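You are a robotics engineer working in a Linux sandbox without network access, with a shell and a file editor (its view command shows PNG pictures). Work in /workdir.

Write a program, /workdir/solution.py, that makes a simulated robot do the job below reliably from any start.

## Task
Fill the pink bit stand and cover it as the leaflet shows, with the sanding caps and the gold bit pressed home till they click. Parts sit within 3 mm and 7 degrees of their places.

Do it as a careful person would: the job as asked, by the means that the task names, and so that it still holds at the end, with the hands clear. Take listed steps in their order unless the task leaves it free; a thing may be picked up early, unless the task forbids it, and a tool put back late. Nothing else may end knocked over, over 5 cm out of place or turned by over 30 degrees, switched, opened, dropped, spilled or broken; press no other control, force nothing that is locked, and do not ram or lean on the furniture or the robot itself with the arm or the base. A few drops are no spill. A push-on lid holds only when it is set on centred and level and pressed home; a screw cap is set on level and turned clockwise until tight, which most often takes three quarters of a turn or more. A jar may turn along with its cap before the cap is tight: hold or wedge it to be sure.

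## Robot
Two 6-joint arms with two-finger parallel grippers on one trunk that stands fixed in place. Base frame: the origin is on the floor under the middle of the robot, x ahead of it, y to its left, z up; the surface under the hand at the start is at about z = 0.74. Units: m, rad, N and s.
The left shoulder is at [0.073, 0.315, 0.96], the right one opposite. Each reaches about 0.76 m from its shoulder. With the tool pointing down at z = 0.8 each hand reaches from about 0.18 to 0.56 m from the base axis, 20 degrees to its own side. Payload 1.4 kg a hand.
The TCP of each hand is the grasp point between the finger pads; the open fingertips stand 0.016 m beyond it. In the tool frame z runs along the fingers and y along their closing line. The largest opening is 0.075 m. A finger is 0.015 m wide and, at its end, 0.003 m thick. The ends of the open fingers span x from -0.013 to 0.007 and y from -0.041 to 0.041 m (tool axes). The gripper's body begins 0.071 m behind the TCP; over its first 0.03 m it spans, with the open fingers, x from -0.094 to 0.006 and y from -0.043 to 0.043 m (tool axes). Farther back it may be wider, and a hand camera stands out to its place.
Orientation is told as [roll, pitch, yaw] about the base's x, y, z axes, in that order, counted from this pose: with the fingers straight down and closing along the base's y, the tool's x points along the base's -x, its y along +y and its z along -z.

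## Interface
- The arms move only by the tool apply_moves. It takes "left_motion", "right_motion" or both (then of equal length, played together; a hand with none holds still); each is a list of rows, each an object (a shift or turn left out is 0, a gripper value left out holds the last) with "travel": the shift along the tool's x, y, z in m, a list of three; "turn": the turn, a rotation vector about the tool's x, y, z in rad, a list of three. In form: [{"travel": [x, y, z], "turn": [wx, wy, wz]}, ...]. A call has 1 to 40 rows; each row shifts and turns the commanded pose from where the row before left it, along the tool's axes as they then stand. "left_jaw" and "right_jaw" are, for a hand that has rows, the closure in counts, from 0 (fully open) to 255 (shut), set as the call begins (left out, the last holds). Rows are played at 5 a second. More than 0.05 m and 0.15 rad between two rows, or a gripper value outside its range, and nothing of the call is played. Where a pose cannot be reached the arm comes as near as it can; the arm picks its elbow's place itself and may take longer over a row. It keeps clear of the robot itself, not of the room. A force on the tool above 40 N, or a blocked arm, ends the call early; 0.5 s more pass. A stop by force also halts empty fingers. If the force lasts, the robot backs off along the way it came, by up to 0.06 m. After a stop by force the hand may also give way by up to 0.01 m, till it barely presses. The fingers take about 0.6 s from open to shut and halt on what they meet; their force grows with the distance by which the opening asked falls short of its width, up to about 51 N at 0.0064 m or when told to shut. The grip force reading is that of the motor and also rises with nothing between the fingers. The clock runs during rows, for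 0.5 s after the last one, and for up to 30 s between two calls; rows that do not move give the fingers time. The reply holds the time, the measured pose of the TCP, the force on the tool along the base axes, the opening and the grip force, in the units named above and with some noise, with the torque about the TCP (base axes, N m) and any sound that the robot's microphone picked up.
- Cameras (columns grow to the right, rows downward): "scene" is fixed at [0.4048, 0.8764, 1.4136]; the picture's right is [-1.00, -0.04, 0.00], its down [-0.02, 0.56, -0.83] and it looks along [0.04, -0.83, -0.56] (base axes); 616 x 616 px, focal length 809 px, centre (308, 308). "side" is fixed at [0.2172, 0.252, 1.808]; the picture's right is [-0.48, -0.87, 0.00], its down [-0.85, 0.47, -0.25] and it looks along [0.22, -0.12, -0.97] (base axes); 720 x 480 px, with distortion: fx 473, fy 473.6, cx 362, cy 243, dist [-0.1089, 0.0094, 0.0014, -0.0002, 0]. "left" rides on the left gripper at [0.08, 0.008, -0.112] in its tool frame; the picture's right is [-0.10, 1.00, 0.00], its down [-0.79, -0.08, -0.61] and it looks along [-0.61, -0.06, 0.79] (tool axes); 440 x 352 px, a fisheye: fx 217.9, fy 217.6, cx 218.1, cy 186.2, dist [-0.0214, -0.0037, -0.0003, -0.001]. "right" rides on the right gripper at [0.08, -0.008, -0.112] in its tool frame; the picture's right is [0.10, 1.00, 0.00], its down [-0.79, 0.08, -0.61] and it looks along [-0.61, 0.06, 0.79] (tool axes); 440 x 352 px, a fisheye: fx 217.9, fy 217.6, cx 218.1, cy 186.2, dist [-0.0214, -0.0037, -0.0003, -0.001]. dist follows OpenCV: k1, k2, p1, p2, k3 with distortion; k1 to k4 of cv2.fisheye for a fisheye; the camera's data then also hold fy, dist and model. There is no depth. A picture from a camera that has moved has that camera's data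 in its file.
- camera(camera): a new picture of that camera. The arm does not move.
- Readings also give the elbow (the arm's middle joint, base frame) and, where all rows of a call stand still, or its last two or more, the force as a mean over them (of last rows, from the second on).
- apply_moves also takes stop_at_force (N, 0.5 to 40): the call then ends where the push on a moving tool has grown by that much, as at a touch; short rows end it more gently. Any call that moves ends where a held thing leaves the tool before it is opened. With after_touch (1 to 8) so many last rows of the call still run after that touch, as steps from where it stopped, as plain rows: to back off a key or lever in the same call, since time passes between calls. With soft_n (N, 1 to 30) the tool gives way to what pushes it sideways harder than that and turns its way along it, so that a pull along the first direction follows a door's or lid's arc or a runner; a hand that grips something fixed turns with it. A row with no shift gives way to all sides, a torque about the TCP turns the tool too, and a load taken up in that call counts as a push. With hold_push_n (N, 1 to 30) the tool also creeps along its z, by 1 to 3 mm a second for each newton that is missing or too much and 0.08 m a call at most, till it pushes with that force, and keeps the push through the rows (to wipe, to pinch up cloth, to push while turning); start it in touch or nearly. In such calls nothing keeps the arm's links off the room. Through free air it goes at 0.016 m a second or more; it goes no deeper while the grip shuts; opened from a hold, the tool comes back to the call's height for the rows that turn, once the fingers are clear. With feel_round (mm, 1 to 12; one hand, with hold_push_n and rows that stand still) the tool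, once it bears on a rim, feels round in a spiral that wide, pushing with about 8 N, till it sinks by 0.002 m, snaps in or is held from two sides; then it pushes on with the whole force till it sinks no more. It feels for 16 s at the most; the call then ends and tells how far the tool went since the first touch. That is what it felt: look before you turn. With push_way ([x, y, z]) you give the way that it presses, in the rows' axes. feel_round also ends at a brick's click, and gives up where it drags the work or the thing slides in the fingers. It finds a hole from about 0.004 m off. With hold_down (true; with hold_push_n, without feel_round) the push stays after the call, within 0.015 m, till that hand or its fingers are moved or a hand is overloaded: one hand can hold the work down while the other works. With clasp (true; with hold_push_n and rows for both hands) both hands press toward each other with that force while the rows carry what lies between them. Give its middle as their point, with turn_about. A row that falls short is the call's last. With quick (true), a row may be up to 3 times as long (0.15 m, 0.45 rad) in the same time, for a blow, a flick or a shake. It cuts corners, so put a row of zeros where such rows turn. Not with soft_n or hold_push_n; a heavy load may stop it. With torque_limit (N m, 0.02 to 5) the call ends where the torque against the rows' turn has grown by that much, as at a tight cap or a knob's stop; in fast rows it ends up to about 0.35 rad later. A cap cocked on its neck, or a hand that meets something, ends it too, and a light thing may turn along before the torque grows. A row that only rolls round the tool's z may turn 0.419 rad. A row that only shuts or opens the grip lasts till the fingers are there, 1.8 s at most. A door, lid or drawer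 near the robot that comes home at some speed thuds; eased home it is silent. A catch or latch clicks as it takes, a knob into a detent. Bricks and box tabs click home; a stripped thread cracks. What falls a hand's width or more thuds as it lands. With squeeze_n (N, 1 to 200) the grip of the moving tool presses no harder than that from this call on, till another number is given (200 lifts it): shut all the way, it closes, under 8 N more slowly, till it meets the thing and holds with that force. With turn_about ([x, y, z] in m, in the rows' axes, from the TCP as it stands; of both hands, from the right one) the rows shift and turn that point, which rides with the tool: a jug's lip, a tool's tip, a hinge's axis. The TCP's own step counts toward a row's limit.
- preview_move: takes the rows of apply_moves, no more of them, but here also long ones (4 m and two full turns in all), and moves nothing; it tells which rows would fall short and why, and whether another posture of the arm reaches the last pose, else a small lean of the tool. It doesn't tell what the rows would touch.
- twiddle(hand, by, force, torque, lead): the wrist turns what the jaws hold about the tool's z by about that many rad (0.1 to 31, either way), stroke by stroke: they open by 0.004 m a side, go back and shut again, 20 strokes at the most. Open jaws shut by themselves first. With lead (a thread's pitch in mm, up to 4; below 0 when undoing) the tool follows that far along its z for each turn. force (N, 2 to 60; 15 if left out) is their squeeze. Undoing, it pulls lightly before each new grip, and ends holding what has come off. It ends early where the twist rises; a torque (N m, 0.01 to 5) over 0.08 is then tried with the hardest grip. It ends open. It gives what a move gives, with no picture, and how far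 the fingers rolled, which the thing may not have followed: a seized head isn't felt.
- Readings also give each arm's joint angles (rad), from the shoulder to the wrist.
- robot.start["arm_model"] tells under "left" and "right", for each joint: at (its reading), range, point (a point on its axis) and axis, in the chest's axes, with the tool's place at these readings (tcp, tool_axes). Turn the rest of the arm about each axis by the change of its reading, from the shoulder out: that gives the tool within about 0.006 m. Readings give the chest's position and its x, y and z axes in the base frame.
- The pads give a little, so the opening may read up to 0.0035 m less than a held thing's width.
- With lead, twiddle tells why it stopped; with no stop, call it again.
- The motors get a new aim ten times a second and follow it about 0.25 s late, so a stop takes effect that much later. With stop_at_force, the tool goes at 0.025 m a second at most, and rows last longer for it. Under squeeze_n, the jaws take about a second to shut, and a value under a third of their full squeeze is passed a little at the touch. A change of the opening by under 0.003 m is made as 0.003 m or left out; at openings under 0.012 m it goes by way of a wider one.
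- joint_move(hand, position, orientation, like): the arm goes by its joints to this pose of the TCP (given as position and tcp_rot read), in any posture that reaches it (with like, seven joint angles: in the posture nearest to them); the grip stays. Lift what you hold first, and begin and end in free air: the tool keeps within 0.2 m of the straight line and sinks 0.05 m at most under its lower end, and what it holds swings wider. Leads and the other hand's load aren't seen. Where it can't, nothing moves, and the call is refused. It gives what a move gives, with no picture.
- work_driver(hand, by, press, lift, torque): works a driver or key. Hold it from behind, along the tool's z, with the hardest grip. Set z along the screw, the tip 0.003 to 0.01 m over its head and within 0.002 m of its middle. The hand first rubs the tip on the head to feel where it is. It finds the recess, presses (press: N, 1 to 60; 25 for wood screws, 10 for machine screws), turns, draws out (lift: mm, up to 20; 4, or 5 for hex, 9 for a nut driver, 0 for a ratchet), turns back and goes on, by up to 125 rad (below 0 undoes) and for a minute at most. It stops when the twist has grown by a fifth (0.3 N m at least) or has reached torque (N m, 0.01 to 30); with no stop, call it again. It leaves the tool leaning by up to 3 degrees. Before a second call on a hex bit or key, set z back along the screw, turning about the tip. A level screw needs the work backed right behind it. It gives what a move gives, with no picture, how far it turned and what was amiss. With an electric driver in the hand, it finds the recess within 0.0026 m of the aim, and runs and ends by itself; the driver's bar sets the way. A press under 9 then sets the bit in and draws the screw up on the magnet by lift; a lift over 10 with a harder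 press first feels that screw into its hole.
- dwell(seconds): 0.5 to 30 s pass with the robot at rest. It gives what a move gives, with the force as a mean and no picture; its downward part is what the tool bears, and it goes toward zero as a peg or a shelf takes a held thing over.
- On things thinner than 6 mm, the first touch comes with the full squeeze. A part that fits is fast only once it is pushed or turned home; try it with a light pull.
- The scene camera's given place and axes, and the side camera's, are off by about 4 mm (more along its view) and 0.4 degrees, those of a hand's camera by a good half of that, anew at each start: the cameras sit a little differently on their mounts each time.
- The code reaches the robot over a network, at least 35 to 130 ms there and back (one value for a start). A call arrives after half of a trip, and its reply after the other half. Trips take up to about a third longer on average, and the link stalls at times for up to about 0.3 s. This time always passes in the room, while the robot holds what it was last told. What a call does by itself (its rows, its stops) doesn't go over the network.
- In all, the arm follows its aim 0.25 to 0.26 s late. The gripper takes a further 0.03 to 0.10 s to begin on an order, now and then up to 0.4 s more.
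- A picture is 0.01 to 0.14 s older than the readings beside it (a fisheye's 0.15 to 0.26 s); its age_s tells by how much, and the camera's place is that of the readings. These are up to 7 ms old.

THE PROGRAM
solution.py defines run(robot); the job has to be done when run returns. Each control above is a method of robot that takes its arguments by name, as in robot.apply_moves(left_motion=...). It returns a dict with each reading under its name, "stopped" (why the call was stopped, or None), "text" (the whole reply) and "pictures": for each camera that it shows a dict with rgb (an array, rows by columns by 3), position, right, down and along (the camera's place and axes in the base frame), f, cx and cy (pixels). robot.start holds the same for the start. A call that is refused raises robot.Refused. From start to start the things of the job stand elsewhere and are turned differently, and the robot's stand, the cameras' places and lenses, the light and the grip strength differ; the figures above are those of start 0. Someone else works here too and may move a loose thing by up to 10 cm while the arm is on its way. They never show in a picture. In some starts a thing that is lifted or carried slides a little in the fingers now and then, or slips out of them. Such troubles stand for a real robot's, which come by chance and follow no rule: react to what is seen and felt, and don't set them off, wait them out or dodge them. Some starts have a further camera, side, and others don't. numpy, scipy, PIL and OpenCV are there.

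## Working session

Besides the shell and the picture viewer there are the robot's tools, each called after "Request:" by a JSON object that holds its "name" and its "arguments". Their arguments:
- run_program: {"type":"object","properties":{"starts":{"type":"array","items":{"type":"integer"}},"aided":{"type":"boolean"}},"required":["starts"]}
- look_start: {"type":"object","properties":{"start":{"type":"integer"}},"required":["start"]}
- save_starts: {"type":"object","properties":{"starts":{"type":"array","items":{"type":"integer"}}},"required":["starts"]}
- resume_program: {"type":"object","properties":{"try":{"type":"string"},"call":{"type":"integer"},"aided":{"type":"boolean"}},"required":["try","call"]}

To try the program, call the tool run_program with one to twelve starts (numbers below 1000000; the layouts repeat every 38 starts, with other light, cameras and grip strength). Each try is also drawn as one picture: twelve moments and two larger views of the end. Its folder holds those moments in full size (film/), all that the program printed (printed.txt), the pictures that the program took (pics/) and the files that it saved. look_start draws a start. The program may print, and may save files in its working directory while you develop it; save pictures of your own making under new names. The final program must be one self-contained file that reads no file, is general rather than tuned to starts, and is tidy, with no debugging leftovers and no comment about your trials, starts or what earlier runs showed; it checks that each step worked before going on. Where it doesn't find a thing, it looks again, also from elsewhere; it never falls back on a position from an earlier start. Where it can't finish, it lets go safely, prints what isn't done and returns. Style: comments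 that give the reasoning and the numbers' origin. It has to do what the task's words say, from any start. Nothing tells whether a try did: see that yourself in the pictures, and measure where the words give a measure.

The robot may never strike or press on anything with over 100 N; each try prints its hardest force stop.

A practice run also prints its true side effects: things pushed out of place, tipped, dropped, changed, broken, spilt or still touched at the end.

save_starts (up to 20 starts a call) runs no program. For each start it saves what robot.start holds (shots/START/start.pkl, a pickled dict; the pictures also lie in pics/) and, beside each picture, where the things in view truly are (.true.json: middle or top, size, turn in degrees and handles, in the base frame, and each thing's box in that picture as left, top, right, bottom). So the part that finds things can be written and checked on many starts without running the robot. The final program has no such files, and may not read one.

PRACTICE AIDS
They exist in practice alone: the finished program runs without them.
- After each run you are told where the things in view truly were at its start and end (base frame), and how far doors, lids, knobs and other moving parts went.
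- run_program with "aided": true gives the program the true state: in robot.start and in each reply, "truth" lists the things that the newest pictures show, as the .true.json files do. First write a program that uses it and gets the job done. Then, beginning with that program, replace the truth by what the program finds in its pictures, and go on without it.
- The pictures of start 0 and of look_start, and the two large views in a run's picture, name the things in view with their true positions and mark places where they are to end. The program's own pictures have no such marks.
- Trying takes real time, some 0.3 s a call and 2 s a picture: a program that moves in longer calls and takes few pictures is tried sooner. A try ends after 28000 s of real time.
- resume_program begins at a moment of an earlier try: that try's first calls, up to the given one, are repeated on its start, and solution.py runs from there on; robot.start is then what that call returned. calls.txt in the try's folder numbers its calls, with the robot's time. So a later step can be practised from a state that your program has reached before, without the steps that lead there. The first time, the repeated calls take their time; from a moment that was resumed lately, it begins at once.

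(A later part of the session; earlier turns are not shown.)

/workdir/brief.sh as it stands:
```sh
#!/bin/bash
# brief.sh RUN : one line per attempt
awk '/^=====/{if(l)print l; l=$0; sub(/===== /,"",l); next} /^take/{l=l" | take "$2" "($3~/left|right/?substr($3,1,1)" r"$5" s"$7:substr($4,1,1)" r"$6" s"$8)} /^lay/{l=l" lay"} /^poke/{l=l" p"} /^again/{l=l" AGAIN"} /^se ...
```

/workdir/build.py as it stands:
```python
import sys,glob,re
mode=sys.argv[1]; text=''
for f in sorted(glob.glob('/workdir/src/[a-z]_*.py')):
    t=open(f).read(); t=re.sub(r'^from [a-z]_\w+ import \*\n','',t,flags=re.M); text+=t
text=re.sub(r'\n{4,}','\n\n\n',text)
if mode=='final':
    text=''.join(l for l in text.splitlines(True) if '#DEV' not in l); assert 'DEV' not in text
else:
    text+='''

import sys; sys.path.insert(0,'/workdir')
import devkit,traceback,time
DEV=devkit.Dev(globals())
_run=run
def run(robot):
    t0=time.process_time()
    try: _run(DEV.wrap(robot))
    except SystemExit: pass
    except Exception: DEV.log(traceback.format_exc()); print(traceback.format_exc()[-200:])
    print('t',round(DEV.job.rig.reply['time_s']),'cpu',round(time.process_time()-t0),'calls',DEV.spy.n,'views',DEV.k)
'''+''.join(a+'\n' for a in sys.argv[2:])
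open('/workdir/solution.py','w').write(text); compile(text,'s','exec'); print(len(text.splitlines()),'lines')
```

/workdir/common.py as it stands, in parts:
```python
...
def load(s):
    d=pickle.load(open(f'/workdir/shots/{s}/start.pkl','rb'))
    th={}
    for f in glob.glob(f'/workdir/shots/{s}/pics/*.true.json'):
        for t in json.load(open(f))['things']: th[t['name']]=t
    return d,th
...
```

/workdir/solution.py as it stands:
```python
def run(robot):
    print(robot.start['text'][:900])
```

```bash
cd /workdir && cat src/h_plan.py; sed -n 1,130p src/g_parts.py
```

```text
from g_parts import *


# ---------------------------------------------------------------- planning a grasp
# Each way to do a step gets a risk, a rough chance of trouble, and the least risky is taken.
# A bit that lies flat can be carried straight to its hole only if it happens to point the right
# way: the hand has to lean back by 35 degrees to take it and forward by 55 to stand it up. Any other
# is first laid out on the bare end of the table, pointing that way.

SPINS = np.arange(0, 360, 10) * DEG
SLANTS = np.arange(-35, 66, 5) * DEG       # those at which a hand can hold a part upright
THUMB = np.array([0.0018, 0, TIP])         # the middle of the shut fingertips
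LET_GO = 6 * MM                            # the jaws open by this much to release a part


class Plan:
    """A hand at a pose, open by so much, round a part of that width whose frame in the tool's is held."""

    def __init__(self, risk=np.inf, hand=None, pose=None, opening=None, held=None, width=None):
        self.risk, self.hand, self.pose, self.opening, self.held, self.width = risk, hand, pose, opening, held, width


def held_frames(slant, skew, height, x, depth):
    """Frames of a part in the tool's. slant is the angle from the fingers' direction to its foot, toward
    the camera, and skew its angle to the pads; the point at that height of its axis is at (x, 0, depth)."""
    M = spin(1, slant + np.pi) @ spin(0, skew)
    M[..., :3, 3] = np.stack(np.broadcast_arrays(x, 0, depth), -1) - np.asarray(height)[..., None] * M[..., :3, 2]
    return M


def slant_of(held):
    return np.arctan2(-held[..., 0, 2], -held[..., 2, 2])


def nearness(clearance):
    """Risk of passing a thing this closely, when place and motion are each good to a millimetre."""
    return np.where(clearance > 0, 0.25 * np.exp(-np.maximum(clearance, 0) / (1.4 * MM)), 0.25 - clearance / (12 * MM))


def pose_risks(arm, poses, opening, fixed, loose, lifts=(0,)):
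    """Risk of having a hand in each pose, and at some heights over it, among things that give way
    and things that do not. What cannot be done at all has a risk over 1, which grows with the fault."""
    opening = np.broadcast_to(opening, len(poses))
    height = height_of_hand(poses, opening)
    risk = 0.15 * nearness(height) + np.maximum(-height, 0) / (3 * MM) + 8 * np.maximum(poses[:, 2, 2] + 0.42, 0)
    hopeful = risk < 3
    risk[~hopeful] += 2
    at = np.flatnonzero(hopeful)
    raised = np.repeat(poses[None, at], len(lifts), 0)
    raised[..., 2, 3] += np.array(lifts)[:, None]
    free = leeway(arm.angles(raised[::max(len(lifts) - 1, 1)], 1)).min(0)
    risk[at] += 0.04 * np.exp(-np.maximum(free, 0) / 0.15) + 10 * np.clip(0.07 - free, 0, 0.2)
    at, raised = at[free > -0.1], raised[:, free > -0.1]
    hard, soft = (room.clearance(raised.reshape(-1, 4, 4), np.tile(opening[at], len(lifts)), 0.008)
                  .reshape(len(lifts), -1).min(0) for room in (fixed, loose))
    risk[at] += 0.7 * nearness(hard) + np.maximum(-hard, 0) / (4 * MM) + nearness(soft)
    return risk


def way_down(part):
    """Heights over a grasp or a goal at which the hand is checked; from the last it is clear of the part."""
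    return np.array([0, 0.15, 0.35, 0.65, 1]) * max(0.034, 0.65 * part.length)


def grip_risks(part, slant, skew, height, x, depth):
    """How surely the pads close on a part: (risk, its frame once they have squared it, its width)."""
    by_ends = np.abs(skew) > 55 * DEG
    held = held_frames(slant, np.sign(skew) * by_ends * np.pi / 2, height, x, depth)
    inside = within_pad(carry_all(held, part.heights[:, None] * UP))
    # The pads may meet what lies up to 1.5 mm outside them, and can count on what is as far inside.
    radius = np.where(inside > -1.5 * MM, part.radii, 0).max(1)
    inside = np.where(part.radii > radius[:, None] - 0.4 * MM, inside, -0.01)
    length, deepest = np.clip(inside / (1.5 * MM), 0, 1).sum(1), inside.max(1)
    balls = part.balls(np.eye(4))
    fouled = (balls[:, 3] - finger_distance(carry_all(held, balls[:, :3]), 2 * radius[:, None] + MM)).max(1)
    by_sides = 0.2 * np.exp(-length / 3) + np.maximum(fouled, 0) / (4 * MM) + 0.03 * (radius < 2 * MM) + 0.22 * skew ** 2
    ends = within_pad(carry_all(held_frames(slant, skew, height, x, depth), np.outer([0, part.length], UP))).min(1)
    deepest = np.where(by_ends, ends, deepest)
    risk = np.where(by_ends, (0.04 if part.is_cap else 0.14) + 0.3 * (np.abs(skew) - np.pi / 2) ** 2, by_sides)
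    risk += 0.35 * np.exp(-np.maximum(deepest, 0) / (1.3 * MM)) + np.maximum(-deepest, 0) / (3 * MM)
    held[by_ends, 1, 3] = -held[by_ends, 1, 2] * part.length / 2
    return risk, held, np.where(by_ends, part.length, 2 * radius)


def goal_plan(arm, goal, held, width, fixed, loose, lifts):
    """Poses and risks, for every turn about its axis, of bringing a part in some holds to its goal."""
    poses = goal @ spin(2, SPINS) @ inverse_all(held)[..., None, :, :]
    fixed, loose = fixed.near(goal[:3, 3], 0.3), loose.near(goal[:3, 3], 0.3)
    risks = pose_risks(arm, poses.reshape(-1, 4, 4), width + LET_GO, fixed, loose, lifts)
    return poses, risks.reshape(poses.shape[:-2])


def goal_risks(arm, part, goal, fixed, loose):
    """What each slant risks at the goal. The more a hand leans, the more it slips sideways as it pushes."""
    held = held_frames(SLANTS, 0 * SLANTS, part.waist + 0 * SLANTS, 0, 0.011)
    risks = goal_plan(arm, goal, held, 2 * part.radius, fixed, loose, way_down(part)[::4])[1]
    return risks.min(1) + 0.04 * SLANTS ** 2


def laying_rise(slant):
    """The least angle at which a part held at this slant can be let go over the table."""
    middle = np.where(slant > 0, 100 * DEG, -80 * DEG)
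    return np.maximum(np.abs(slant - middle) - 45 * DEG, 0)


def breed(risks_of, genes, low, high, scale):
    """The least risky genes within bounds: the best of each round have children that differ from them
    by less and less."""
    for k, size in enumerate(np.geomspace(1, 0.1, 9)):
        risks = risks_of(genes)
        order = np.argsort(risks)[:max(40 - 6 * k, 5)]
        shape = (170, len(scale))
        changes = size * scale * RANDOM.normal(size=shape) * (RANDOM.random(shape) < 0.6)
        genes = np.r_[genes[order], np.clip(np.resize(genes[order], shape) + changes, low, high)]
    return risks[order[0]], genes[:1]


def hopeful(arm, poses, most=600):
    """Most poses drawn at random are plainly out of the question; these are the numbers of the best."""
    keep = np.flatnonzero((poses[:, 2, 2] < -0.42) & (height_of_hand(poses, 0.02) > -5 * MM))
    return keep[np.argsort(-np.minimum(leeway(arm.angles(poses[keep], 1)), 0.07), kind="stable")[:most]]


def best_grasp(arm, hand, part, onward, fixed, loose, tried=()):
    """The least risky way for a hand to take a part. onward gives what each slant risks at the goal;
    with None the part is only to be laid down elsewhere. tried are poses that failed."""
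    M = part.frame()
    fixed, loose = fixed.near(part.centre, 0.22), loose.near(part.centre, 0.22)

    def poses_of(genes):
        return M @ spin(2, genes[:, 5]) @ inverse_all(held_frames(*genes[:, :5].T))

    def risks_of(genes):
        slant, skew, poses = genes[:, 0], genes[:, 1], poses_of(genes)
        risk, held, width = grip_risks(part, *genes[:, :5].T)
        risk += pose_risks(arm, poses, np.minimum(width + genes[:, 6], WIDE_OPEN), fixed, loose, way_down(part))
        if onward is None:
            risk += 0.12 * laying_rise(slant_of(held)) * (np.abs(skew) < 55 * DEG)
        else:                              # its foot has to stand out, and the head must not swing
            risk += np.interp(slant, SLANTS, onward) + (width < 3 * MM)
            risk += 0.1 * np.clip(1 + within_pad(held[:, :3, 3]) / (4 * MM), 0, 3)
        for pose in tried:
            risk += 0.1 * np.exp(-np.abs(poses - pose)[:, :3].reshape(len(poses), -1).sum(1) / 0.8)
        return risk

    # Genes: slant, skew, height, x, depth, turn about the part's axis, and what the jaws open beyond it.
    low = np.array([-4, -np.pi / 2, 2 * MM, -6 * MM, 3 * MM, -4, 4 * MM])
    high = np.array([4, np.pi / 2, part.length - 2 * MM, 5 * MM, 15.5 * MM, 4, 24 * MM])
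    if onward is not None:
        low[:3] = SLANTS[0], 0, max(part.profile[0, 0] + 2 * MM, part.waist - 10 * MM)
        high[:3] = SLANTS[-1], 0, min(high[2], part.waist + 10 * MM)
    genes = RANDOM.uniform(low, high, (5000, 7))
    genes[:, 3:5] = RANDOM.uniform((-1 * MM, 10 * MM), (3 * MM, 14 * MM), (len(genes), 2))
    if onward is None:
        genes[::3, 1] *= 0.2
        genes[1::3, 1:3] = np.c_[np.sign(genes[1::3, 1]) * np.pi / 2, 0 * genes[1::3, 1] + part.length / 2]
    genes = genes[hopeful(arm, poses_of(genes))]
    if not len(genes):
        return Plan()
    risk, best = breed(risks_of, genes, low, high, np.array([0.2, 0.2, 3 * MM, 1.5 * MM, 1.5 * MM, 0.2, 4 * MM]))
    _, held, width = grip_risks(part, *best[:, :5].T)
    return Plan(risk, hand, poses_of(best)[0], min(width[0] + best[0, 6], WIDE_OPEN), held[0], width[0])


def hand_room(arm, pose):
    """A shut hand and its arm as obstacles for the other, with a margin for the errors of both arms."""
    fingers = np.c_[carry(pose, SHUT_HAND), np.where(SHUT_HAND[:, 2] > -0.01, 4 * MM, 8 * MM)]
    return Room([Box(box.low - 0.016, box.high + 0.016, None, pose) for box in HAND_BOXES],
                [fingers, arm_balls(arm, arm.angles(pose))[:6]])


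def best_pin(arm, hand, tray, part, fixed, loose):
    """How shut fingertips can hold the tray down while the other hand pulls a bit out of it."""
    base, block = TRAY_BOXES
    bit = carry(inverse(tray), part.centre)[:2]
    # The other hand needs a funnel of room over the bit, leaning toward its own shoulder.
    up = np.arange(0, 0.16, 0.012)[:, None]
    lean = unit((SHOULDER[OTHER[hand]] - SHOULDER[hand]) / 0.6 + 3 * UP)
    funnel = Room([], [np.c_[part.centre + up * lean, 8 * MM + 0.5 * up]])

    def poses_of(genes):
        x, y, azimuth, tilt, roll = genes.T
        poses = placed(tool_axes(azimuth, tilt) @ spin(2, roll), carry(tray, np.c_[x, y, 0 * x]), THUMB)
        poses[:, 2, 3] += TRAY_TOP + 4 * MM - (carry_all(poses, SHUT_HAND[:12])[..., 2].min(1) - TABLE)
        return poses

    def risks_of(genes):
        poses, away = poses_of(genes), genes[:, :2] - bit
        # The tray would tip about the edge beyond the fingertips, which have the shorter lever.
        lever = (np.where(away > 0, base.high[:2], base.low[:2]) - genes[:, :2]) / (away + 1e-9)
        return (pose_risks(arm, poses, 0, fixed, loose, (0, 0.008, 0.02, 0.04)) + 0.1 / lever.min(1)
                + 0.05 * genes[:, 3] ** 2 + 10 * (0.015 - funnel.clearance(poses, 0, 0.015)))

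    # Genes: x and y on the tray, azimuth, tilt, and the roll about the fingers.
    ahead = bearing(hand, part.centre)
    low = np.r_[block.low[:2] + 9 * MM, ahead - 1.2, 0, -2]
    high = np.r_[block.high[:2] - 9 * MM, ahead + 1.2, 62 * DEG, 2]
    genes = RANDOM.uniform(low, high, (6000, 5))
    genes = genes[hopeful(arm, poses_of(genes))]
    risk, best = breed(risks_of, genes, low, high, np.array([8 * MM, 8 * MM, 0.15, 0.08, 0.2]))
    return Plan(risk, hand, poses_of(best)[0], 0)


def lying_frames(part, places, headings, rise):
    """Frames of a part with its middle over the places, rising by an angle, just clear of the table."""
    turns = spin(2, headings) @ spin(1, np.pi / 2 - rise)
    middles = places + UP * (0.8 * MM - (part.skin @ turns[0, 2, :3]).min())
    return placed(np.tile(turns, (len(places), 1, 1)), np.repeat(middles, len(turns), 0), UP * part.middle)


def best_lay(arms, grasp, part, onward, fixed, loose):
    """Where to lay a held part so that a hand can take it leaning back: (plan, the part's frame).
    onward gives, by hand, what that risks at the goal."""
    side = 1 if grasp.hand == "left" else -1
    places = grid([0.27, 0.31, 0.35], side * np.arange(-0.1, 0.46, 0.05), TABLE).reshape(-1, 3)
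    headings = np.arange(0, 360, 20) * DEG
    flat = lying_frames(part, places, headings, 0)
    leaning = flat @ inverse(held_frames(55 * DEG, 0, part.waist, 0, 0.0135))
    later = np.min([risk + pose_risks(arms[hand], leaning, 0.025, fixed, loose) for hand, risk in onward.items()], 0)
    # It should lie well apart from all else, so that it is easy to see and may roll a little.
    beads = carry_all(flat, part.balls(np.eye(4))[:, :3])
    later = np.minimum(later, 1) + 0.3 * np.exp(-np.minimum(fixed.distance(beads), loose.distance(beads)).min(1) / 0.025)
    order = np.argsort(later + 0.03 * RANDOM.random(len(later)))[:100]
    best, opening = (Plan(), None), min(grasp.width + LET_GO, WIDE_OPEN)
    for rise in np.array([0, 25, -25, 50, -50]) * DEG:           # let go at an angle, it falls over by itself
        if 0.12 * abs(rise) + later[order].min() < best[0].risk:
            frames = lying_frames(part, places, headings, rise)[order]
            poses = (frames[:, None] @ spin(2, SPINS) @ inverse(grasp.held)).reshape(-1, 4, 4)
            drop = np.maximum(1.5 * MM - height_of_hand(poses, opening), 0)
            poses[:, 2, 3] += drop
            risks = pose_risks(arms[grasp.hand], poses, opening, fixed, loose) + drop / (80 * MM) + 0.12 * abs(rise)
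            risks += np.repeat(later[order], len(SPINS))
            i = risks.argmin()
            if risks[i] < best[0].risk:
                best = Plan(risks[i], grasp.hand, poses[i], opening, grasp.held, grasp.width), frames[i // len(SPINS)]
    return best
from f_rig import *


# ---------------------------------------------------------------- colours
# Medians from balanced pictures. The first six are what the parts are seen against.

PALETTE = {"wood": (161, 131, 99), "shaded wood": (84, 65, 46), "tray": (72, 77, 80), "shaded tray": (38, 40, 40),
           "stand": (118, 85, 90), "shaded stand": (112, 68, 76), "orange": (171, 82, 29), "blue": (34, 61, 121),
           "green": (44, 103, 53), "yellow": (165, 136, 40), "pink": (158, 89, 109), "white": (171, 160, 154),
           "purple": (63, 40, 78), "red": (124, 38, 36), "cap": (97, 62, 47), "mandrel": (34, 31, 33),
           "gold": (89, 63, 24)}
COLOURS = list(PALETTE)
BACKGROUNDS = 6


def hue_and_light(rgb):
    """Two log ratios, which shading leaves alone, and the log brightness. The 8 tames dark noise."""
    r, g, b = np.moveaxis(np.log(np.asarray(rgb, np.float32) + 8), -1, 0)
    return r - g + 1j * (b - g), np.log(np.mean(rgb, -1, dtype=np.float32) + 8)


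def colour_chances(rgb, behind):
    """For each pixel the chance of each colour of the palette; the rest is for none of them. The
    tray's and the stand's colours count only where behind says that these may show, and shade is
    far likelier on a wall."""
    hue, light = (a[..., None] for a in hue_and_light(rgb))
    centre, level = hue_and_light(list(PALETTE.values()))
    off = (hue - centre) * np.conj(centre) / np.abs(centre)
    # Noise is some 2 grey levels; gloss and blur mostly make a colour paler, not different.
    sideways = 0.025 + 2 * np.exp(-light) + 0.05 * np.abs(centre)
    paler = sideways + 0.12 * np.abs(centre)
    misfit = (off.real / paler) ** 2 + (off.imag / sideways) ** 2 + ((light - level) / 0.42) ** 2
    likely = (1 + misfit / 8) ** -6 / (sideways * paler)
    for colour in ("tray", "stand"):
        likely[..., COLOURS.index(colour)] *= behind[colour]
        likely[..., COLOURS.index("shaded " + colour)] *= behind[colour] * (1 + 5 * behind["wall"])
    return likely / (likely.sum(-1, keepdims=True) + 0.5)


# ---------------------------------------------------------------- the small parts

SHANK, SHANK_RADIUS = 25 * MM, 1.2 * MM
OUTLINE_POINTS, OUTLINE_STEPS = 24, 46


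def outlines(profile):
    """A head's silhouette at each angle between its axis and the sight line, as complex numbers (real
    part toward the top): evenly spaced points and their outward normals."""
    table = []
    for slant in np.linspace(0, np.pi / 2, OUTLINE_STEPS):
        ring = circle(32)[:, :2] * (np.cos(slant), 1)
        points = np.concatenate([ring * r + (z * np.sin(slant), 0) for z, r in profile])
        hull = cv2.convexHull(points.astype(np.float32))[:, 0] @ np.array([1, 1j])
        hull = np.r_[hull, hull[:1]]
        way = np.r_[0, np.cumsum(np.abs(np.diff(hull)))]
        at = np.arange(OUTLINE_POINTS) * way[-1] / OUTLINE_POINTS
        before, here, after = (np.interp((at + d) % way[-1], way, hull) for d in (-0.7 * MM, 0, 0.7 * MM))
        table.append((here, -1j * (after - before) / np.abs(after - before)))
    return np.array(table, np.complex64)


class Part:
    """A bit, a cap or the handpiece. Its place is that of its head's middle, and its axis runs from foot
    to top. The profile has rows of height over the foot and radius; below it a bit has its shank."""

    def __init__(self, name, profile, waist=None):
        self.name, self.colour = name, name.split()[-1]
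        self.profile = np.array(profile) * MM
        self.is_cap, self.is_bit = self.colour == "cap", bool(self.profile[0, 0])
        self.length, self.radius = self.profile.max(0)
        self.middle = (self.profile[0, 0] + self.length) / 2
        self.waist = waist or self.profile[:2, 0].mean() + 3 * MM * self.is_cap      # where it is best held
        self.outlines = outlines(self.profile - (self.middle, 0))
        # Balls along the axis that fill it: offsets from the middle, and radii.
        z = np.linspace(self.profile[0, 0] + 0.6 * self.radius, self.length - 0.7 * self.radius,
                        4 if self.length < 0.06 else 12)
        shank = [(s, SHANK_RADIUS) for s in np.arange(SHANK_RADIUS, SHANK, 4 * MM) if self.is_bit]
        self.beads = np.r_[np.c_[z, np.interp(z, *self.profile.T)], np.reshape(shank, (-1, 2))] - (self.middle, 0)
        # Points on it with which it may rest on something, from the middle.
        rings = [np.c_[r * np.array([(1, 0), (0, 1), (-1, 0), (0, -1)]), [z] * 4] for z, r in self.profile]
        self.skin = np.concatenate(rings + [[(0, 0, z)] for z, _ in shank]) - UP * self.middle
        # Its radius at every millimetre of its height, for the pads. A mandrel has a steel collar.
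        self.heights = np.arange(0.5 * MM, self.length, MM)
        self.radii = np.interp(self.heights, *self.profile.T, left=SHANK_RADIUS)
        if self.colour == "mandrel":
            self.radii[(self.heights > SHANK) & (self.heights < self.profile[0, 0])] = self.radius + 1.2 * MM
        self.centre = self.axis = None                 # None while it is held or lost
        self.last = None                               # where to begin looking for it then

    def point(self, height):
        return self.centre + (height - self.middle) * self.axis

    def frame(self):
        """A frame at its foot, with z along it and y level."""
        level = unit(cross(UP, self.axis) + 1e-9 * EY)
        return frame(np.stack([cross(level, self.axis), level, self.axis], 1), self.point(0))

    def put(self, M):
        self.centre, self.axis = carry(M, UP * self.middle), M[:3, 2]

    def lose(self, near):
        self.last, self.centre, self.axis = near, None, None

    def come_to_rest(self, boxes):
        """Take out a small error in height: it stands or lies on the table, a box or a hole's floor."""
        skin = carry(self.frame(), self.skin + UP * self.middle)
        floor = np.full(len(skin), TABLE)
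        for box in boxes:
            top = box.corners()[:, 2].max()
            over = box.distance(skin * (1, 1, 0) + UP * (top - 3 * MM)) < -1.5 * MM
            floor[over] = np.maximum(floor[over], top - HOLE_DEPTH * (skin[over, 2].min(initial=1) < top - 7 * MM))
        gap = (skin[:, 2] - floor).min()
        if abs(gap) < 2.5 * MM:
            self.centre = self.centre - gap * UP

    def balls(self, M=None):
        M = self.frame() if M is None else M
        return np.c_[carry(M, (self.beads[:, :1] + self.middle) * UP), self.beads[:, 1]]


def make_parts():
    """Profiles in mm, measured from close pictures. The order is the leaflet's."""
    drum = [(25, 6), (42, 6)]
    bullet = [(25, 6), (34, 6), (40, 4.7), (44, 2.9), (47, 0.8)]
    dome = [(25, 6), (37, 6), (40.3, 4.6), (42, 2)]
    profiles = {"orange": drum, "blue": bullet, "green": dome, "yellow": drum, "pink": bullet, "white": dome,
                "small mandrel": [(27.5, 3.3), (36, 3.3), (39, 1.8)],
                "medium mandrel": [(27.5, 4.7), (39.5, 4.7), (43, 2.6)],
                "large mandrel": [(27.5, 6.2), (44, 6.2), (48, 3.5)],
                "small cap": [(0, 4.8), (13, 4.8), (14.6, 3.3)],
```

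```bash
cd /workdir && cat exp_c.py exp_d.py stuck1.py; python build.py dev; ls runs | tail -30
```

```text
def deep_grasp(arm,hand,part,fx,loose):
    def poses_of(g): return part.frame()@spin(2,g[:,1])@inverse_all(held_frames(g[:,0],0*g[:,0],0.034+0*g[:,0],g[:,2],g[:,3]))
    def risks(g):
        P=poses_of(g); H=inverse_all(P)@part.frame(); m=within_pad(carry_all(H,np.outer([0.027,0.034],UP))).min(1)
        return sum(pose_risks(arm,part.frame()@spin(2,a)@inverse(part.frame())@P,0.022,fx,loose,(0,0.01,0.03)) for a in (-0.2,0,0.2))/2+0.05*g[:,0]**2+10*np.maximum(0.009-m,0)
    low,high=np.array([-0.6,-4,-0.012,-0.008]),np.array([0.6,4,0,0.008]); g=RANDOM.uniform(low,high,(1500,4)); g=g[hopeful(arm,poses_of(g))]
    r,g=breed(risks,g,low,high,np.array([0.15,0.2,0.002,0.002])); P=poses_of(g)[0]
    return Plan(r,hand,P,0.022,inverse(P)@part.frame(),0.012)
def work(self):
    rig,scene=self.rig,self.scene
    scene.survey()
    name={0:'orange',2:'green',13:'purple',14:'white',3:'orange',5:'purple',28:'blue',6:'yellow',35:'blue'}[DEV.start%38]
    part=self.parts[name]; scene.locate(part)
    fixed,loose=scene.fixed(),scene.loose(); hand,other='left','right'
    pin=best_pin(rig.arms[other],other,self.tracker.body('tray'),part,fixed,loose); hr=hand_room(rig.arms[other],pin.pose)
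    fx=Room(fixed.boxes+hr.boxes,[fixed.balls,hr.balls])
    # deep upright grips
    plan=deep_grasp(rig.arms[hand],hand,part,fx,loose); held=plan.held
    DEV.plan('take',part,plan); DEV.log('pin',pin.risk,(carry(pin.pose,THUMB)-part.centre)/MM,pin.pose[:3,2],'closing in tray',(inverse(self.tracker.body('tray'))@plan.pose)[:3,1])
    scene.stow(hand); rig.travel(other,shifted(pin.pose,UP*0.04),scene.room(),jaw=0); scene.look(other)
    self.descend(other,THUMB,carry(pin.pose,THUMB))
    spot=carry(rig.pose(other),THUMB); K=[]
    def note(h):
        q=rig.q[h]; arm=rig.arms[h]; J=Arm(h).jacobian(q,arm.read_pose(q)[:3,3])
        K.append((h,arm.read_angles(rig.aim[h])-q,J.T@np.r_[rig.reply[h+'_contact_force'],rig.reply[h+'_torque']]))
    rig.travel(hand, shifted(plan.pose, UP * 0.034), scene.room(), jaw=plan.opening)
    shift=scene.recheck(part,hand)
    self.descend(hand,PINCH,carry(plan.pose,PINCH)+shift)
    for k in range(14):
        drift=(carry(rig.pose(other),THUMB)-spot)*(1,1,0); rig.move(other,-0.9*drift-UP*0.005); note(other)
        if rig.push(other)>13: break
    rig.play(hand, [], hold=6, jaw=0, squeeze_n=200)
    z0=rig.pose(hand)[2,3]
    def state(tag):
        rig.robot.camera(camera='scene'); note(hand); note(other)
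        T=DEV.T; import pickle; pickle.dump(K,open('K.pkl','wb'))
        DEV.log(tag,'t',rig.reply['time_s'],'dz',(rig.pose(hand)[2,3]-z0)/MM,'F',rig.reply[hand+'_contact_force'],'pin',rig.push(other),'open',rig.opening(hand)/MM,[(np.round((np.array(T[n]['centre'])-DEV.T1[n]['centre'])*1000).astype(int).tolist(),T[n]['tilt'],T[n]['yaw']) for n in (name,'small mandrel')])
    rig.robot.camera(camera='scene'); DEV.T1=dict(DEV.T)
    state('grasped')
    def wig(axis,amp,n,per):
        q=rig.q[hand]; arm=rig.arms[hand]; M=rig.pose(hand); piv=carry(M@held,UP*0.010); off=arm.read_angles(rig.aim[hand])-q
        a=np.concatenate([np.sin(np.arange(1,per+1)/per*2*np.pi)*amp]*n); axis=M[:3,:3]@axis
        rig.play(hand,[arm.angles(frame(None,piv)@frame(rot(axis*x))@frame(None,-piv)@M)+off for x in a],hold=1)
    def pull():
        for k in range(5):
            if rig.push(hand)<-6: break
            rig.move(hand,UP*0.003,0.004)
            if rig.pose(hand)[2,3]-z0>0.03: state('out'); raise SystemExit
    try:
        pull(); state('lift')
        for k in range(2): rig.play(hand,[],hold=15); state('dwell'); pull()
        for k in range(4): wig(UP,0.2,5,8); state('twist'); pull()
        for k in range(4): wig(EX,0.15,5,8); state('rock x'); pull()
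        for k in range(4): wig(EY,0.15,5,8); state('rock y'); pull()
    except Setback as s: DEV.log('SETBACK',s); state('end')
    raise SystemExit
Job.work=work
def work(self):
    rig,scene=self.rig,self.scene
    scene.survey()
    name={0:'orange',2:'green',13:'purple',14:'white',3:'orange',5:'purple',28:'blue',6:'yellow',35:'blue',26:'large mandrel'}[DEV.start%38]
    part=self.parts[name]; hand='left'; arm=rig.arms[hand]; tray=self.tracker.body('tray')
    def state(tag):
        rig.robot.camera(camera='scene'); rig.robot.camera(camera='left'); T=DEV.T
        DEV.log(tag,'t',rig.reply['time_s'],'F',rig.reply[hand+'_contact_force'],[(np.round((np.array(T[n]['centre'])-DEV.T1[n]['centre'])*1000).astype(int).tolist(),T[n]['tilt'],T[n]['yaw']) for n in (name,'small mandrel')])
    rig.robot.camera(camera='scene'); DEV.T1=dict(DEV.T); state('start')
    pin=best_pin(arm,hand,tray,part,scene.fixed(),scene.loose())
    rig.travel(hand,shifted(pin.pose,UP*0.04),scene.room(),jaw=0); scene.look(hand); state('over')
    self.descend(hand,THUMB,carry(pin.pose,THUMB)); state('near'); rig.move(hand,-UP*0.01); state('touch'); rig.rise(hand,0.05)
    for k in range(8): rig.play(hand,[],hold=35); state('wait')
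    c,ax,_=DEV.true(name); part.centre=c+ax*(part.middle-part.length/2); part.axis=ax
    f=carry(inverse(tray),part.point(0.01)); d=(TRAY_HOLES-f)[:,:2]; d=d[norm(d).argmin()]
    way=np.r_[np.sign(d),0] if abs(abs(d[0])-abs(d[1]))<0.004 else (EX*np.sign(-f[0]) if abs(d[1])>abs(d[0]) else EY*np.sign(-f[1]))
    way=tray[:3,:3]@unit(way); DEV.log('to hole',d/MM,'way',way)
    az,tl=[a.ravel() for a in np.meshgrid(SPINS,SLANTS)]
    top=part.point(part.length-0.007)-way*0.016
    P=placed(tool_axes(az,tl),top,THUMB); r=pose_risks(arm,P,0,scene.fixed(),scene.loose(),(0,0.02,0.04))+0.1*tl**2+0.05*(1-np.abs(P[:,:3,1]@way))
    P2=P.copy(); P2[:,:3,3]+=way*0.03; r+=pose_risks(arm,P2,0,scene.fixed(),scene.loose(part))
    M=P[r.argmin()]; DEV.log('push risk',r.min(),M[:3,1],M[:3,2])
    rig.travel(hand,shifted(M,UP*0.04),scene.room(),jaw=0); scene.look(hand); self.descend(hand,THUMB,top); state('beside')
    for k in range(1,12): rig.bring(hand,THUMB,top+way*(0.005+0.003*k)-UP*0.0008*k); state('push')
    rig.rise(hand,0.04); state('end')
    raise SystemExit
Job.work=work
import json,glob,sys; sys.path.insert(0,'src')
from f_rig import *
from devkit import key
L={'orange':42,'blue':47,'green':42,'yellow':42,'pink':47,'white':42,'small mandrel':39,'medium mandrel':43,'large mandrel':48,'purple':43,'red':41}
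for s in range(38):
    T={}
    for f in glob.glob(f'shots/{s}/pics/*.true.json'):
        for t in json.load(open(f))['things']: T[key(t['name'])]=t
    sm=T['small mandrel']; R=flat_frame(*sm['centre'][:2],(sm['yaw']+90)*DEG)@frame(None,(-0.032,0.016,0)); row=[]
    for n,l in L.items():
        t=T.get(n)
        if t is None: continue
        p=carry(inverse(R),t['centre']); d=(p-TRAY_HOLES)[:,:2]; i=norm(d).argmin()
        if p[2]>0.017 and (norm(d[i])>0.0015 or t['tilt']>5): row.append(f"{n} at {(p*1000).round().astype(int).tolist()} off {(d[i]*1000).round().astype(int).tolist()} tilt {t['tilt']}")
        elif abs(p[0])<0.049 and abs(p[1])<0.0666 and p[2]<0.02: row.append(f"INSIDE {n} {(p*1000).round().astype(int).tolist()} tilt {t['tilt']}")
    print(s,R[:2,3].round(3),sm['yaw'],sm['tilt'],'; '.join(row))
2705 lines
022_start14
022_start2
023_start13
023_start14
023_start2
024_start2
025_start2
026_start14
026_start2
026_start51
027_start2
027_start5
027_start51
028_start1
028_start8
029_start1
030_start1
030_start11
030_start15
030_start7
030_start8
030_start9
031_start8
032_start1
032_start11
032_start15
032_start7
032_start8
032_start9
033_start15
```

```bash
cd /workdir && OMP_NUM_THREADS=1 python stuck1.py
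```

```text
0 [0.5 0.2] -90.0 0 orange at [7, 56, 27] off [7, 8] tilt 4
1 [0.5 0.1] -90.0 0 
2 [0.5 0.2] -90.0 0 green at [4, -12, 28] off [4, 4] tilt 0
3 [0.5 0.2] -90.0 0 orange at [-22, 60, 26] off [10, 12] tilt 3
4 [0.5 0.1] -90.0 0 medium mandrel at [48, 63, 27] off [16, 15] tilt 7
5 [0.5 0.2] -90.0 0 purple at [9, 7, 27] off [9, -9] tilt 0
6 [0.5 0.2] -90.0 0 green at [-3, -18, 27] off [-3, -2] tilt 0; yellow at [-5, 32, 28] off [-5, 16] tilt 0
7 [0.5 0.2] -90.0 0 
8 [0.5 0.2] -90.0 0 purple at [-51, 11, 28] off [-19, -5] tilt 90
9 [0.5 0.2] -90.0 0 
10 [0.5 0.2] -90.0 0 pink at [32, -65, 28] off [0, -17] tilt 90; purple at [4, 44, 27] off [4, -4] tilt 0
11 [0.5 0.1] -90.0 0 
12 [0.5 0.3] -90.0 0 green at [-41, -58, 26] off [-9, -10] tilt 2
13 [0.5 0.2] -90.0 0 purple at [3, 32, 28] off [3, 16] tilt 0
14 [0.5 0.2] -90.0 0 white at [-2, 19, 27] off [-2, 3] tilt 0; large mandrel at [31, -68, 24] off [-1, -20] tilt 0
15 [0.5 0.1] -90.0 0 
16 [0.5 0.2] -90.0 0 
17 [0.5 0.2] -90.0 0 
18 [0.5 0.1] -90.0 0 
19 [0.5 0.2] -90.0 0 
20 [0.5 0.2] -90.0 0 medium mandrel at [-36, 0, 28] off [-4, 16] tilt 0
21 [0.5 0.2] -88.0 0 green at [-38, 21, 28] off [-6, 5] tilt 0
22 [0.5 0.1] -90.0 0 
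23 [0.5 0.2] -90.0 0 large mandrel at [37, 73, 26] off [5, 25] tilt 179
24 [0.5 0.3] -90.0 0 
25 [0.5 0.1] -93.0 0 green at [33, -69, 20] off [1, -21] tilt 23
26 [0.5 0.2] -90.0 0 large mandrel at [-24, 56, 29] off [8, 8] tilt 1
27 [0.5 0.2] -90.0 0 
28 [0.5 0.2] -90.0 0 blue at [-16, 49, 30] off [16, 1] tilt 0; yellow at [-48, 8, 27] off [-16, -8] tilt 8; pink at [-26, -32, 30] off [6, 16] tilt 0
29 [0.5 0.1] -90.0 0 blue at [34, -64, 28] off [2, -16] tilt 90
30 [0.5 0.2] -90.0 0 
31 [0.5 0.1] -90.0 0 white at [-37, 11, 28] off [-5, -5] tilt 0
32 [0.5 0.1] -90.0 0 
33 [0.5 0.2] -89.0 0 white at [-36, 12, 27] off [-4, -4] tilt 0
34 [0.5 0.2] -90.0 0 green at [-4, -12, 28] off [-4, 4] tilt 0
35 [0.5 0.3] -90.0 0 blue at [23, 58, 29] off [-9, 10] tilt 1
36 [0.5 0.1] -90.0 0 
37 [0.5 0.2] -90.0 0 
```

Request:
{"name": "run_program", "arguments": {"starts": [1], "aided": true}}

```text
start 1: the program ran to its end; ended at 1714 s after 1053 calls; force stops 0; side effects: none; picture: runs/034_start1/film.png
truly, at the start (base frame, m): bit stand middle [0.509, -0.175, 0.765], turned -2.0 degrees; orange polisher middle [0.573, -0.046, 0.746], turned -61.0 degrees; blue polisher middle [0.572, 0.138, 0.769], turned -90.0 degrees; green polisher middle [0.457, 0.187, 0.746], turned -56.0 degrees; yellow polisher middle [0.534, 0.165, 0.746], turned 88.0 degrees; pink polisher middle [0.572, 0.042, 0.769], turned -90.0 degrees; white polisher middle [0.608, 0.077, 0.747], turned 50.0 degrees; small mandrel middle [0.572, 0.074, 0.765], turned -90.0 degrees; medium mandrel middle [0.459, 0.063, 0.752], turned 109.0 degrees; large mandrel middle [0.467, 0.091, 0.754], turned 145.0 degrees; purple brush bit middle [0.502, 0.011, 0.746], turned 104.0 degrees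; red felt bit middle [0.631, 0.133, 0.746], turned 34.0 degrees; drill handpiece middle [0.635, -0.307, 0.799], turned -85.0 degrees; clear dust cover middle [0.545, -0.413, 0.783], turned -106.0 degrees; small sanding cap middle [0.475, 0.01, 0.745], turned -59.0 degrees; medium sanding cap middle [0.472, 0.13, 0.755], turned -90.0 degrees
truly, at the end (base frame, m): bit stand middle [0.509, -0.175, 0.765], turned -2.0 degrees; orange polisher middle [0.41, -0.156, 0.767], turned 8.0 degrees; blue polisher middle [0.441, -0.157, 0.77], turned -152.0 degrees; green polisher middle [0.471, -0.158, 0.767], turned -57.0 degrees; yellow polisher middle [0.5, -0.158, 0.767], turned 36.0 degrees; pink polisher middle [0.53, -0.159, 0.769], turned -79.0 degrees; white polisher middle [0.56, -0.161, 0.767], turned 112.0 degrees; medium mandrel middle [0.454, -0.189, 0.768], turned 58.0 degrees; large mandrel middle [0.485, -0.191, 0.77], turned 3.0 degrees; purple brush bit middle [0.514, -0.191, 0.767], turned 32.0 degrees; red felt bit middle [0.544, -0.192, 0.767], turned -98.0 degrees; drill handpiece middle [0.612, -0.178, 0.803], turned -65.0 degrees; clear dust cover middle [0.485, -0.174, 0.787], turned -1.0 degrees; small sanding cap middle [0.425, -0.189, 0.783], turned -127.0 degrees; medium sanding cap middle [0.453, -0.188, 0.784], turned -37.0 degrees; large sanding cap middle [0.485, -0.191, 0.786], turned -157.0 degrees
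All is in its place.
t 1714 cpu 94 calls 1053 views 245
```

View /workdir/runs/034_start1/film.png

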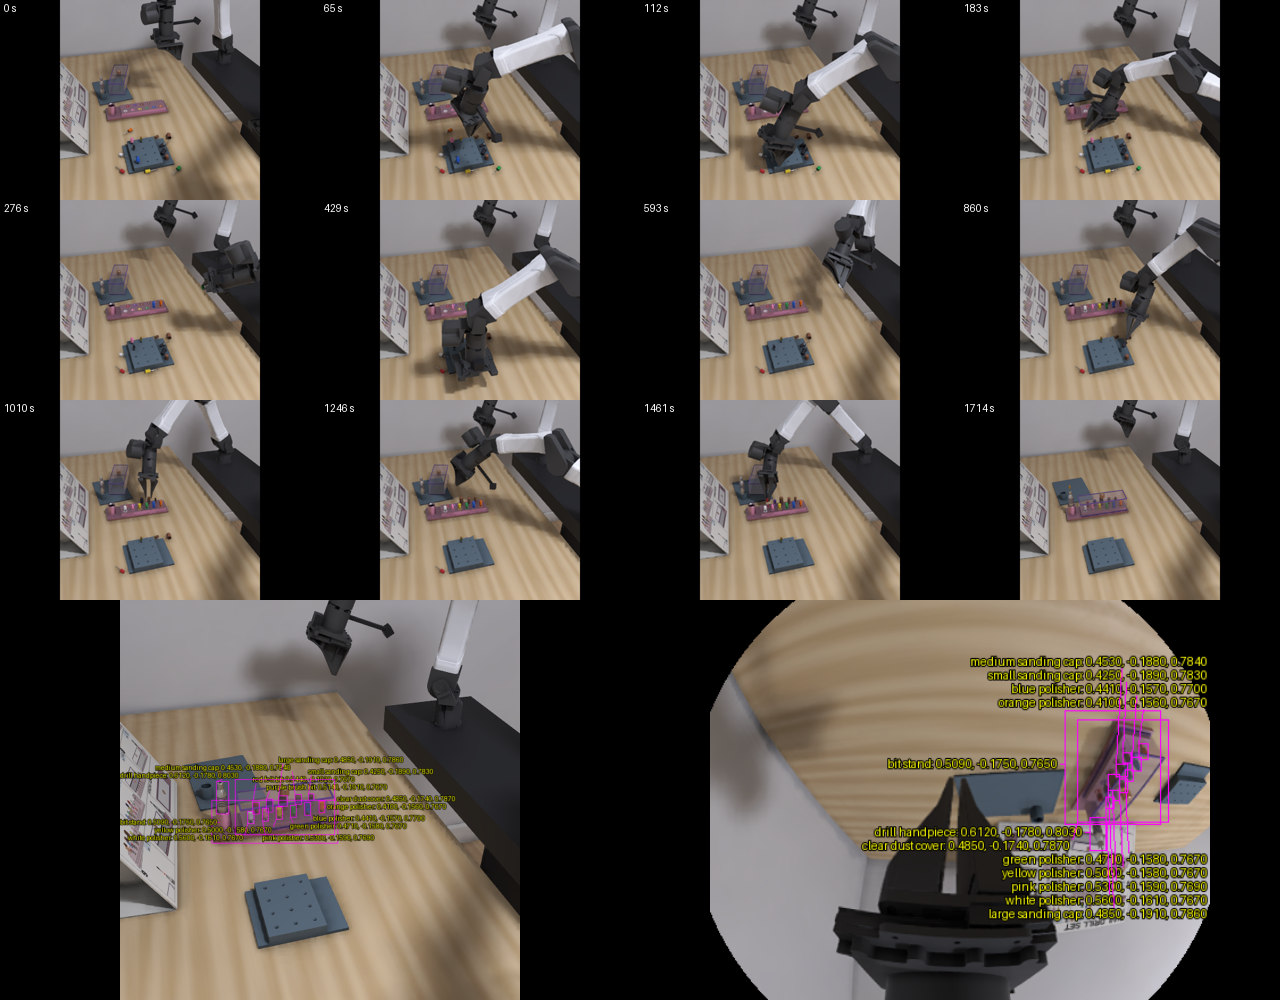

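```bash
cd /workdir && ./brief.sh 034_start1; cat shots/2/pics/000_scene.true.json | python -c "
import json,sys
d=json.load(sys.stdin)
print(d.keys())
for t in d['things']: print(t)"
```

```text
blue 1 t 84.1 | take blue l r0.02 s30 p seat
orange 1 t 148.0 | take orange l r0.13 s58 p p seat
green 1 t 239.5 | take green l r0.09 s52 p p p p p p seat
pink 1 t 338.5 | take pink r r0.03 s35 p seat
yellow 1 t 403.2 | take yellow l r0.21 s-138 lay
yellow 2 t 447.0 | take yellow l r0.06 s53 p seat
white 1 t 508.9 | take white l r0.11 s128 lay
white 2 t 551.7 | take white r r0.07 s53 p p seat
small mandrel 1 t 631.5 | take small l r0.04 s35 p seat
medium mandrel 1 t 693.8 | take medium l r0.04 s103 lay
medium mandrel 2 t 737.5 | take medium l r0.07 s49 p p p p p seat
large mandrel 1 t 829.8 | take large l r0.05 s-123 lay
large mandrel 2 t 873.5 | take large l r0.07 s57 p p seat
medium cap 1 t 939.5 | take medium r r0.03 s35 p p seat CLICK seat
small cap 1 t 1040.2 | take small l r0.11 s105 lay
small cap 2 t 1083.2 | take small l r0.12 s53 p seat CLICK seat
large cap 1 t 1159.4 | take large l r0.11 s65 p seat CLICK seat
purple 1 t 1250.0 | take purple l r0.07 s-125 lay
purple 2 t 1297.5 | take purple l r0.07 s54 p seat
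red 1 t 1358.4 | take red l r0.06 s-48 lay
red 2 t 1401.5 | take red r r0.06 s49 p seat
cover 1 t 1474.4
handpiece 1 t 1562.7 | take handpiece r r0.02 s30 p
gold 1 t 1621.9 | take gold r r0.02 s31 p p CLICK seat
dict_keys(['time_s', 'things'])
{'name': 'bit stand', 'centre': [0.461, -0.027, 0.765], 'size': [0.255, 0.084, 0.05], 'yaw': -139.0, 'tilt': 0, 'foot_top_z': [0.74, 0.79], 'box': [188, 256, 280, 397]}
{'name': 'orange polisher', 'centre': [0.56, 0.188, 0.747], 'size': [0.012, 0.012, 0.042], 'yaw': 136.0, 'tilt': 93, 'foot_top_z': [0.738, 0.755], 'box': [249, 442, 259, 471]}
{'name': 'blue polisher', 'centre': [0.522, 0.238, 0.769], 'size': [0.012, 0.012, 0.047], 'yaw': -90.0, 'tilt': 0, 'foot_top_z': [0.746, 0.793], 'box': [290, 456, 299, 467]}
{'name': 'green polisher', 'centre': [0.494, 0.178, 0.768], 'size': [0.012, 0.012, 0.042], 'yaw': 108.0, 'tilt': 0, 'foot_top_z': [0.747, 0.789], 'box': [283, 414, 291, 424]}
{'name': 'yellow polisher', 'centre': [0.49, 0.206, 0.767], 'size': [0.012, 0.012, 0.042], 'yaw': -90.0, 'tilt': 0, 'foot_top_z': [0.746, 0.788], 'box': [296, 426, 304, 437]}
{'name': 'pink polisher', 'centre': [0.522, 0.142, 0.769], 'size': [0.012, 0.012, 0.047], 'yaw': -90.0, 'tilt': 0, 'foot_top_z': [0.746, 0.793], 'box': [255, 405, 263, 416]}
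{'name': 'white polisher', 'centre': [0.458, 0.238, 0.767], 'size': [0.012, 0.012, 0.042], 'yaw': -90.0, 'tilt': 0, 'foot_top_z': [0.746, 0.788], 'box': [326, 432, 334, 442]}
{'name': 'small mandrel', 'centre': [0.522, 0.174, 0.765], 'size': [0.009, 0.009, 0.039], 'yaw': -90.0, 'tilt': 0, 'foot_top_z': [0.746, 0.785], 'box': [267, 424, 274, 432]}
{'name': 'medium mandrel', 'centre': [0.426, 0.262, 0.754], 'size': [0.012, 0.012, 0.043], 'yaw': 81.0, 'tilt': 119, 'foot_top_z': [0.736, 0.771], 'box': [344, 439, 368, 448]}
{'name': 'large mandrel', 'centre': [0.591, 0.167, 0.748], 'size': [0.015, 0.015, 0.048], 'yaw': -137.0, 'tilt': 93, 'foot_top_z': [0.735, 0.76], 'box': [215, 451, 247, 464]}
{'name': 'purple brush bit', 'centre': [0.522, 0.206, 0.767], 'size': [0.012, 0.012, 0.043], 'yaw': -90.0, 'tilt': 0, 'foot_top_z': [0.746, 0.789], 'box': [278, 438, 287, 449]}
{'name': 'red felt bit', 'centre': [0.562, 0.227, 0.746], 'size': [0.013, 0.013, 0.041], 'yaw': 175.0, 'tilt': 90, 'foot_top_z': [0.74, 0.753], 'box': [262, 466, 277, 491]}
{'name': 'drill handpiece', 'centre': [0.579, -0.226, 0.799], 'size': [0.02, 0.02, 0.106], 'yaw': -87.0, 'tilt': 0, 'foot_top_z': [0.746, 0.852], 'box': [103, 240, 126, 276]}
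{'name': 'clear dust cover', 'centre': [0.431, -0.345, 0.782], 'size': [0.194, 0.072, 0.075], 'yaw': 61.0, 'tilt': 3, 'foot_top_z': [0.74, 0.824], 'box': [138, 150, 184, 244]}
{'name': 'small sanding cap', 'centre': [0.422, 0.15, 0.753], 'size': [0.01, 0.01, 0.015], 'yaw': -90.0, 'tilt': 0, 'foot_top_z': [0.746, 0.761], 'box': [312, 383, 318, 392]}
{'name': 'medium sanding cap', 'centre': [0.617, 0.186, 0.746], 'size': [0.013, 0.013, 0.019], 'yaw': 58.0, 'tilt': 90, 'foot_top_z': [0.74, 0.753], 'box': [216, 470, 230, 482]}
```

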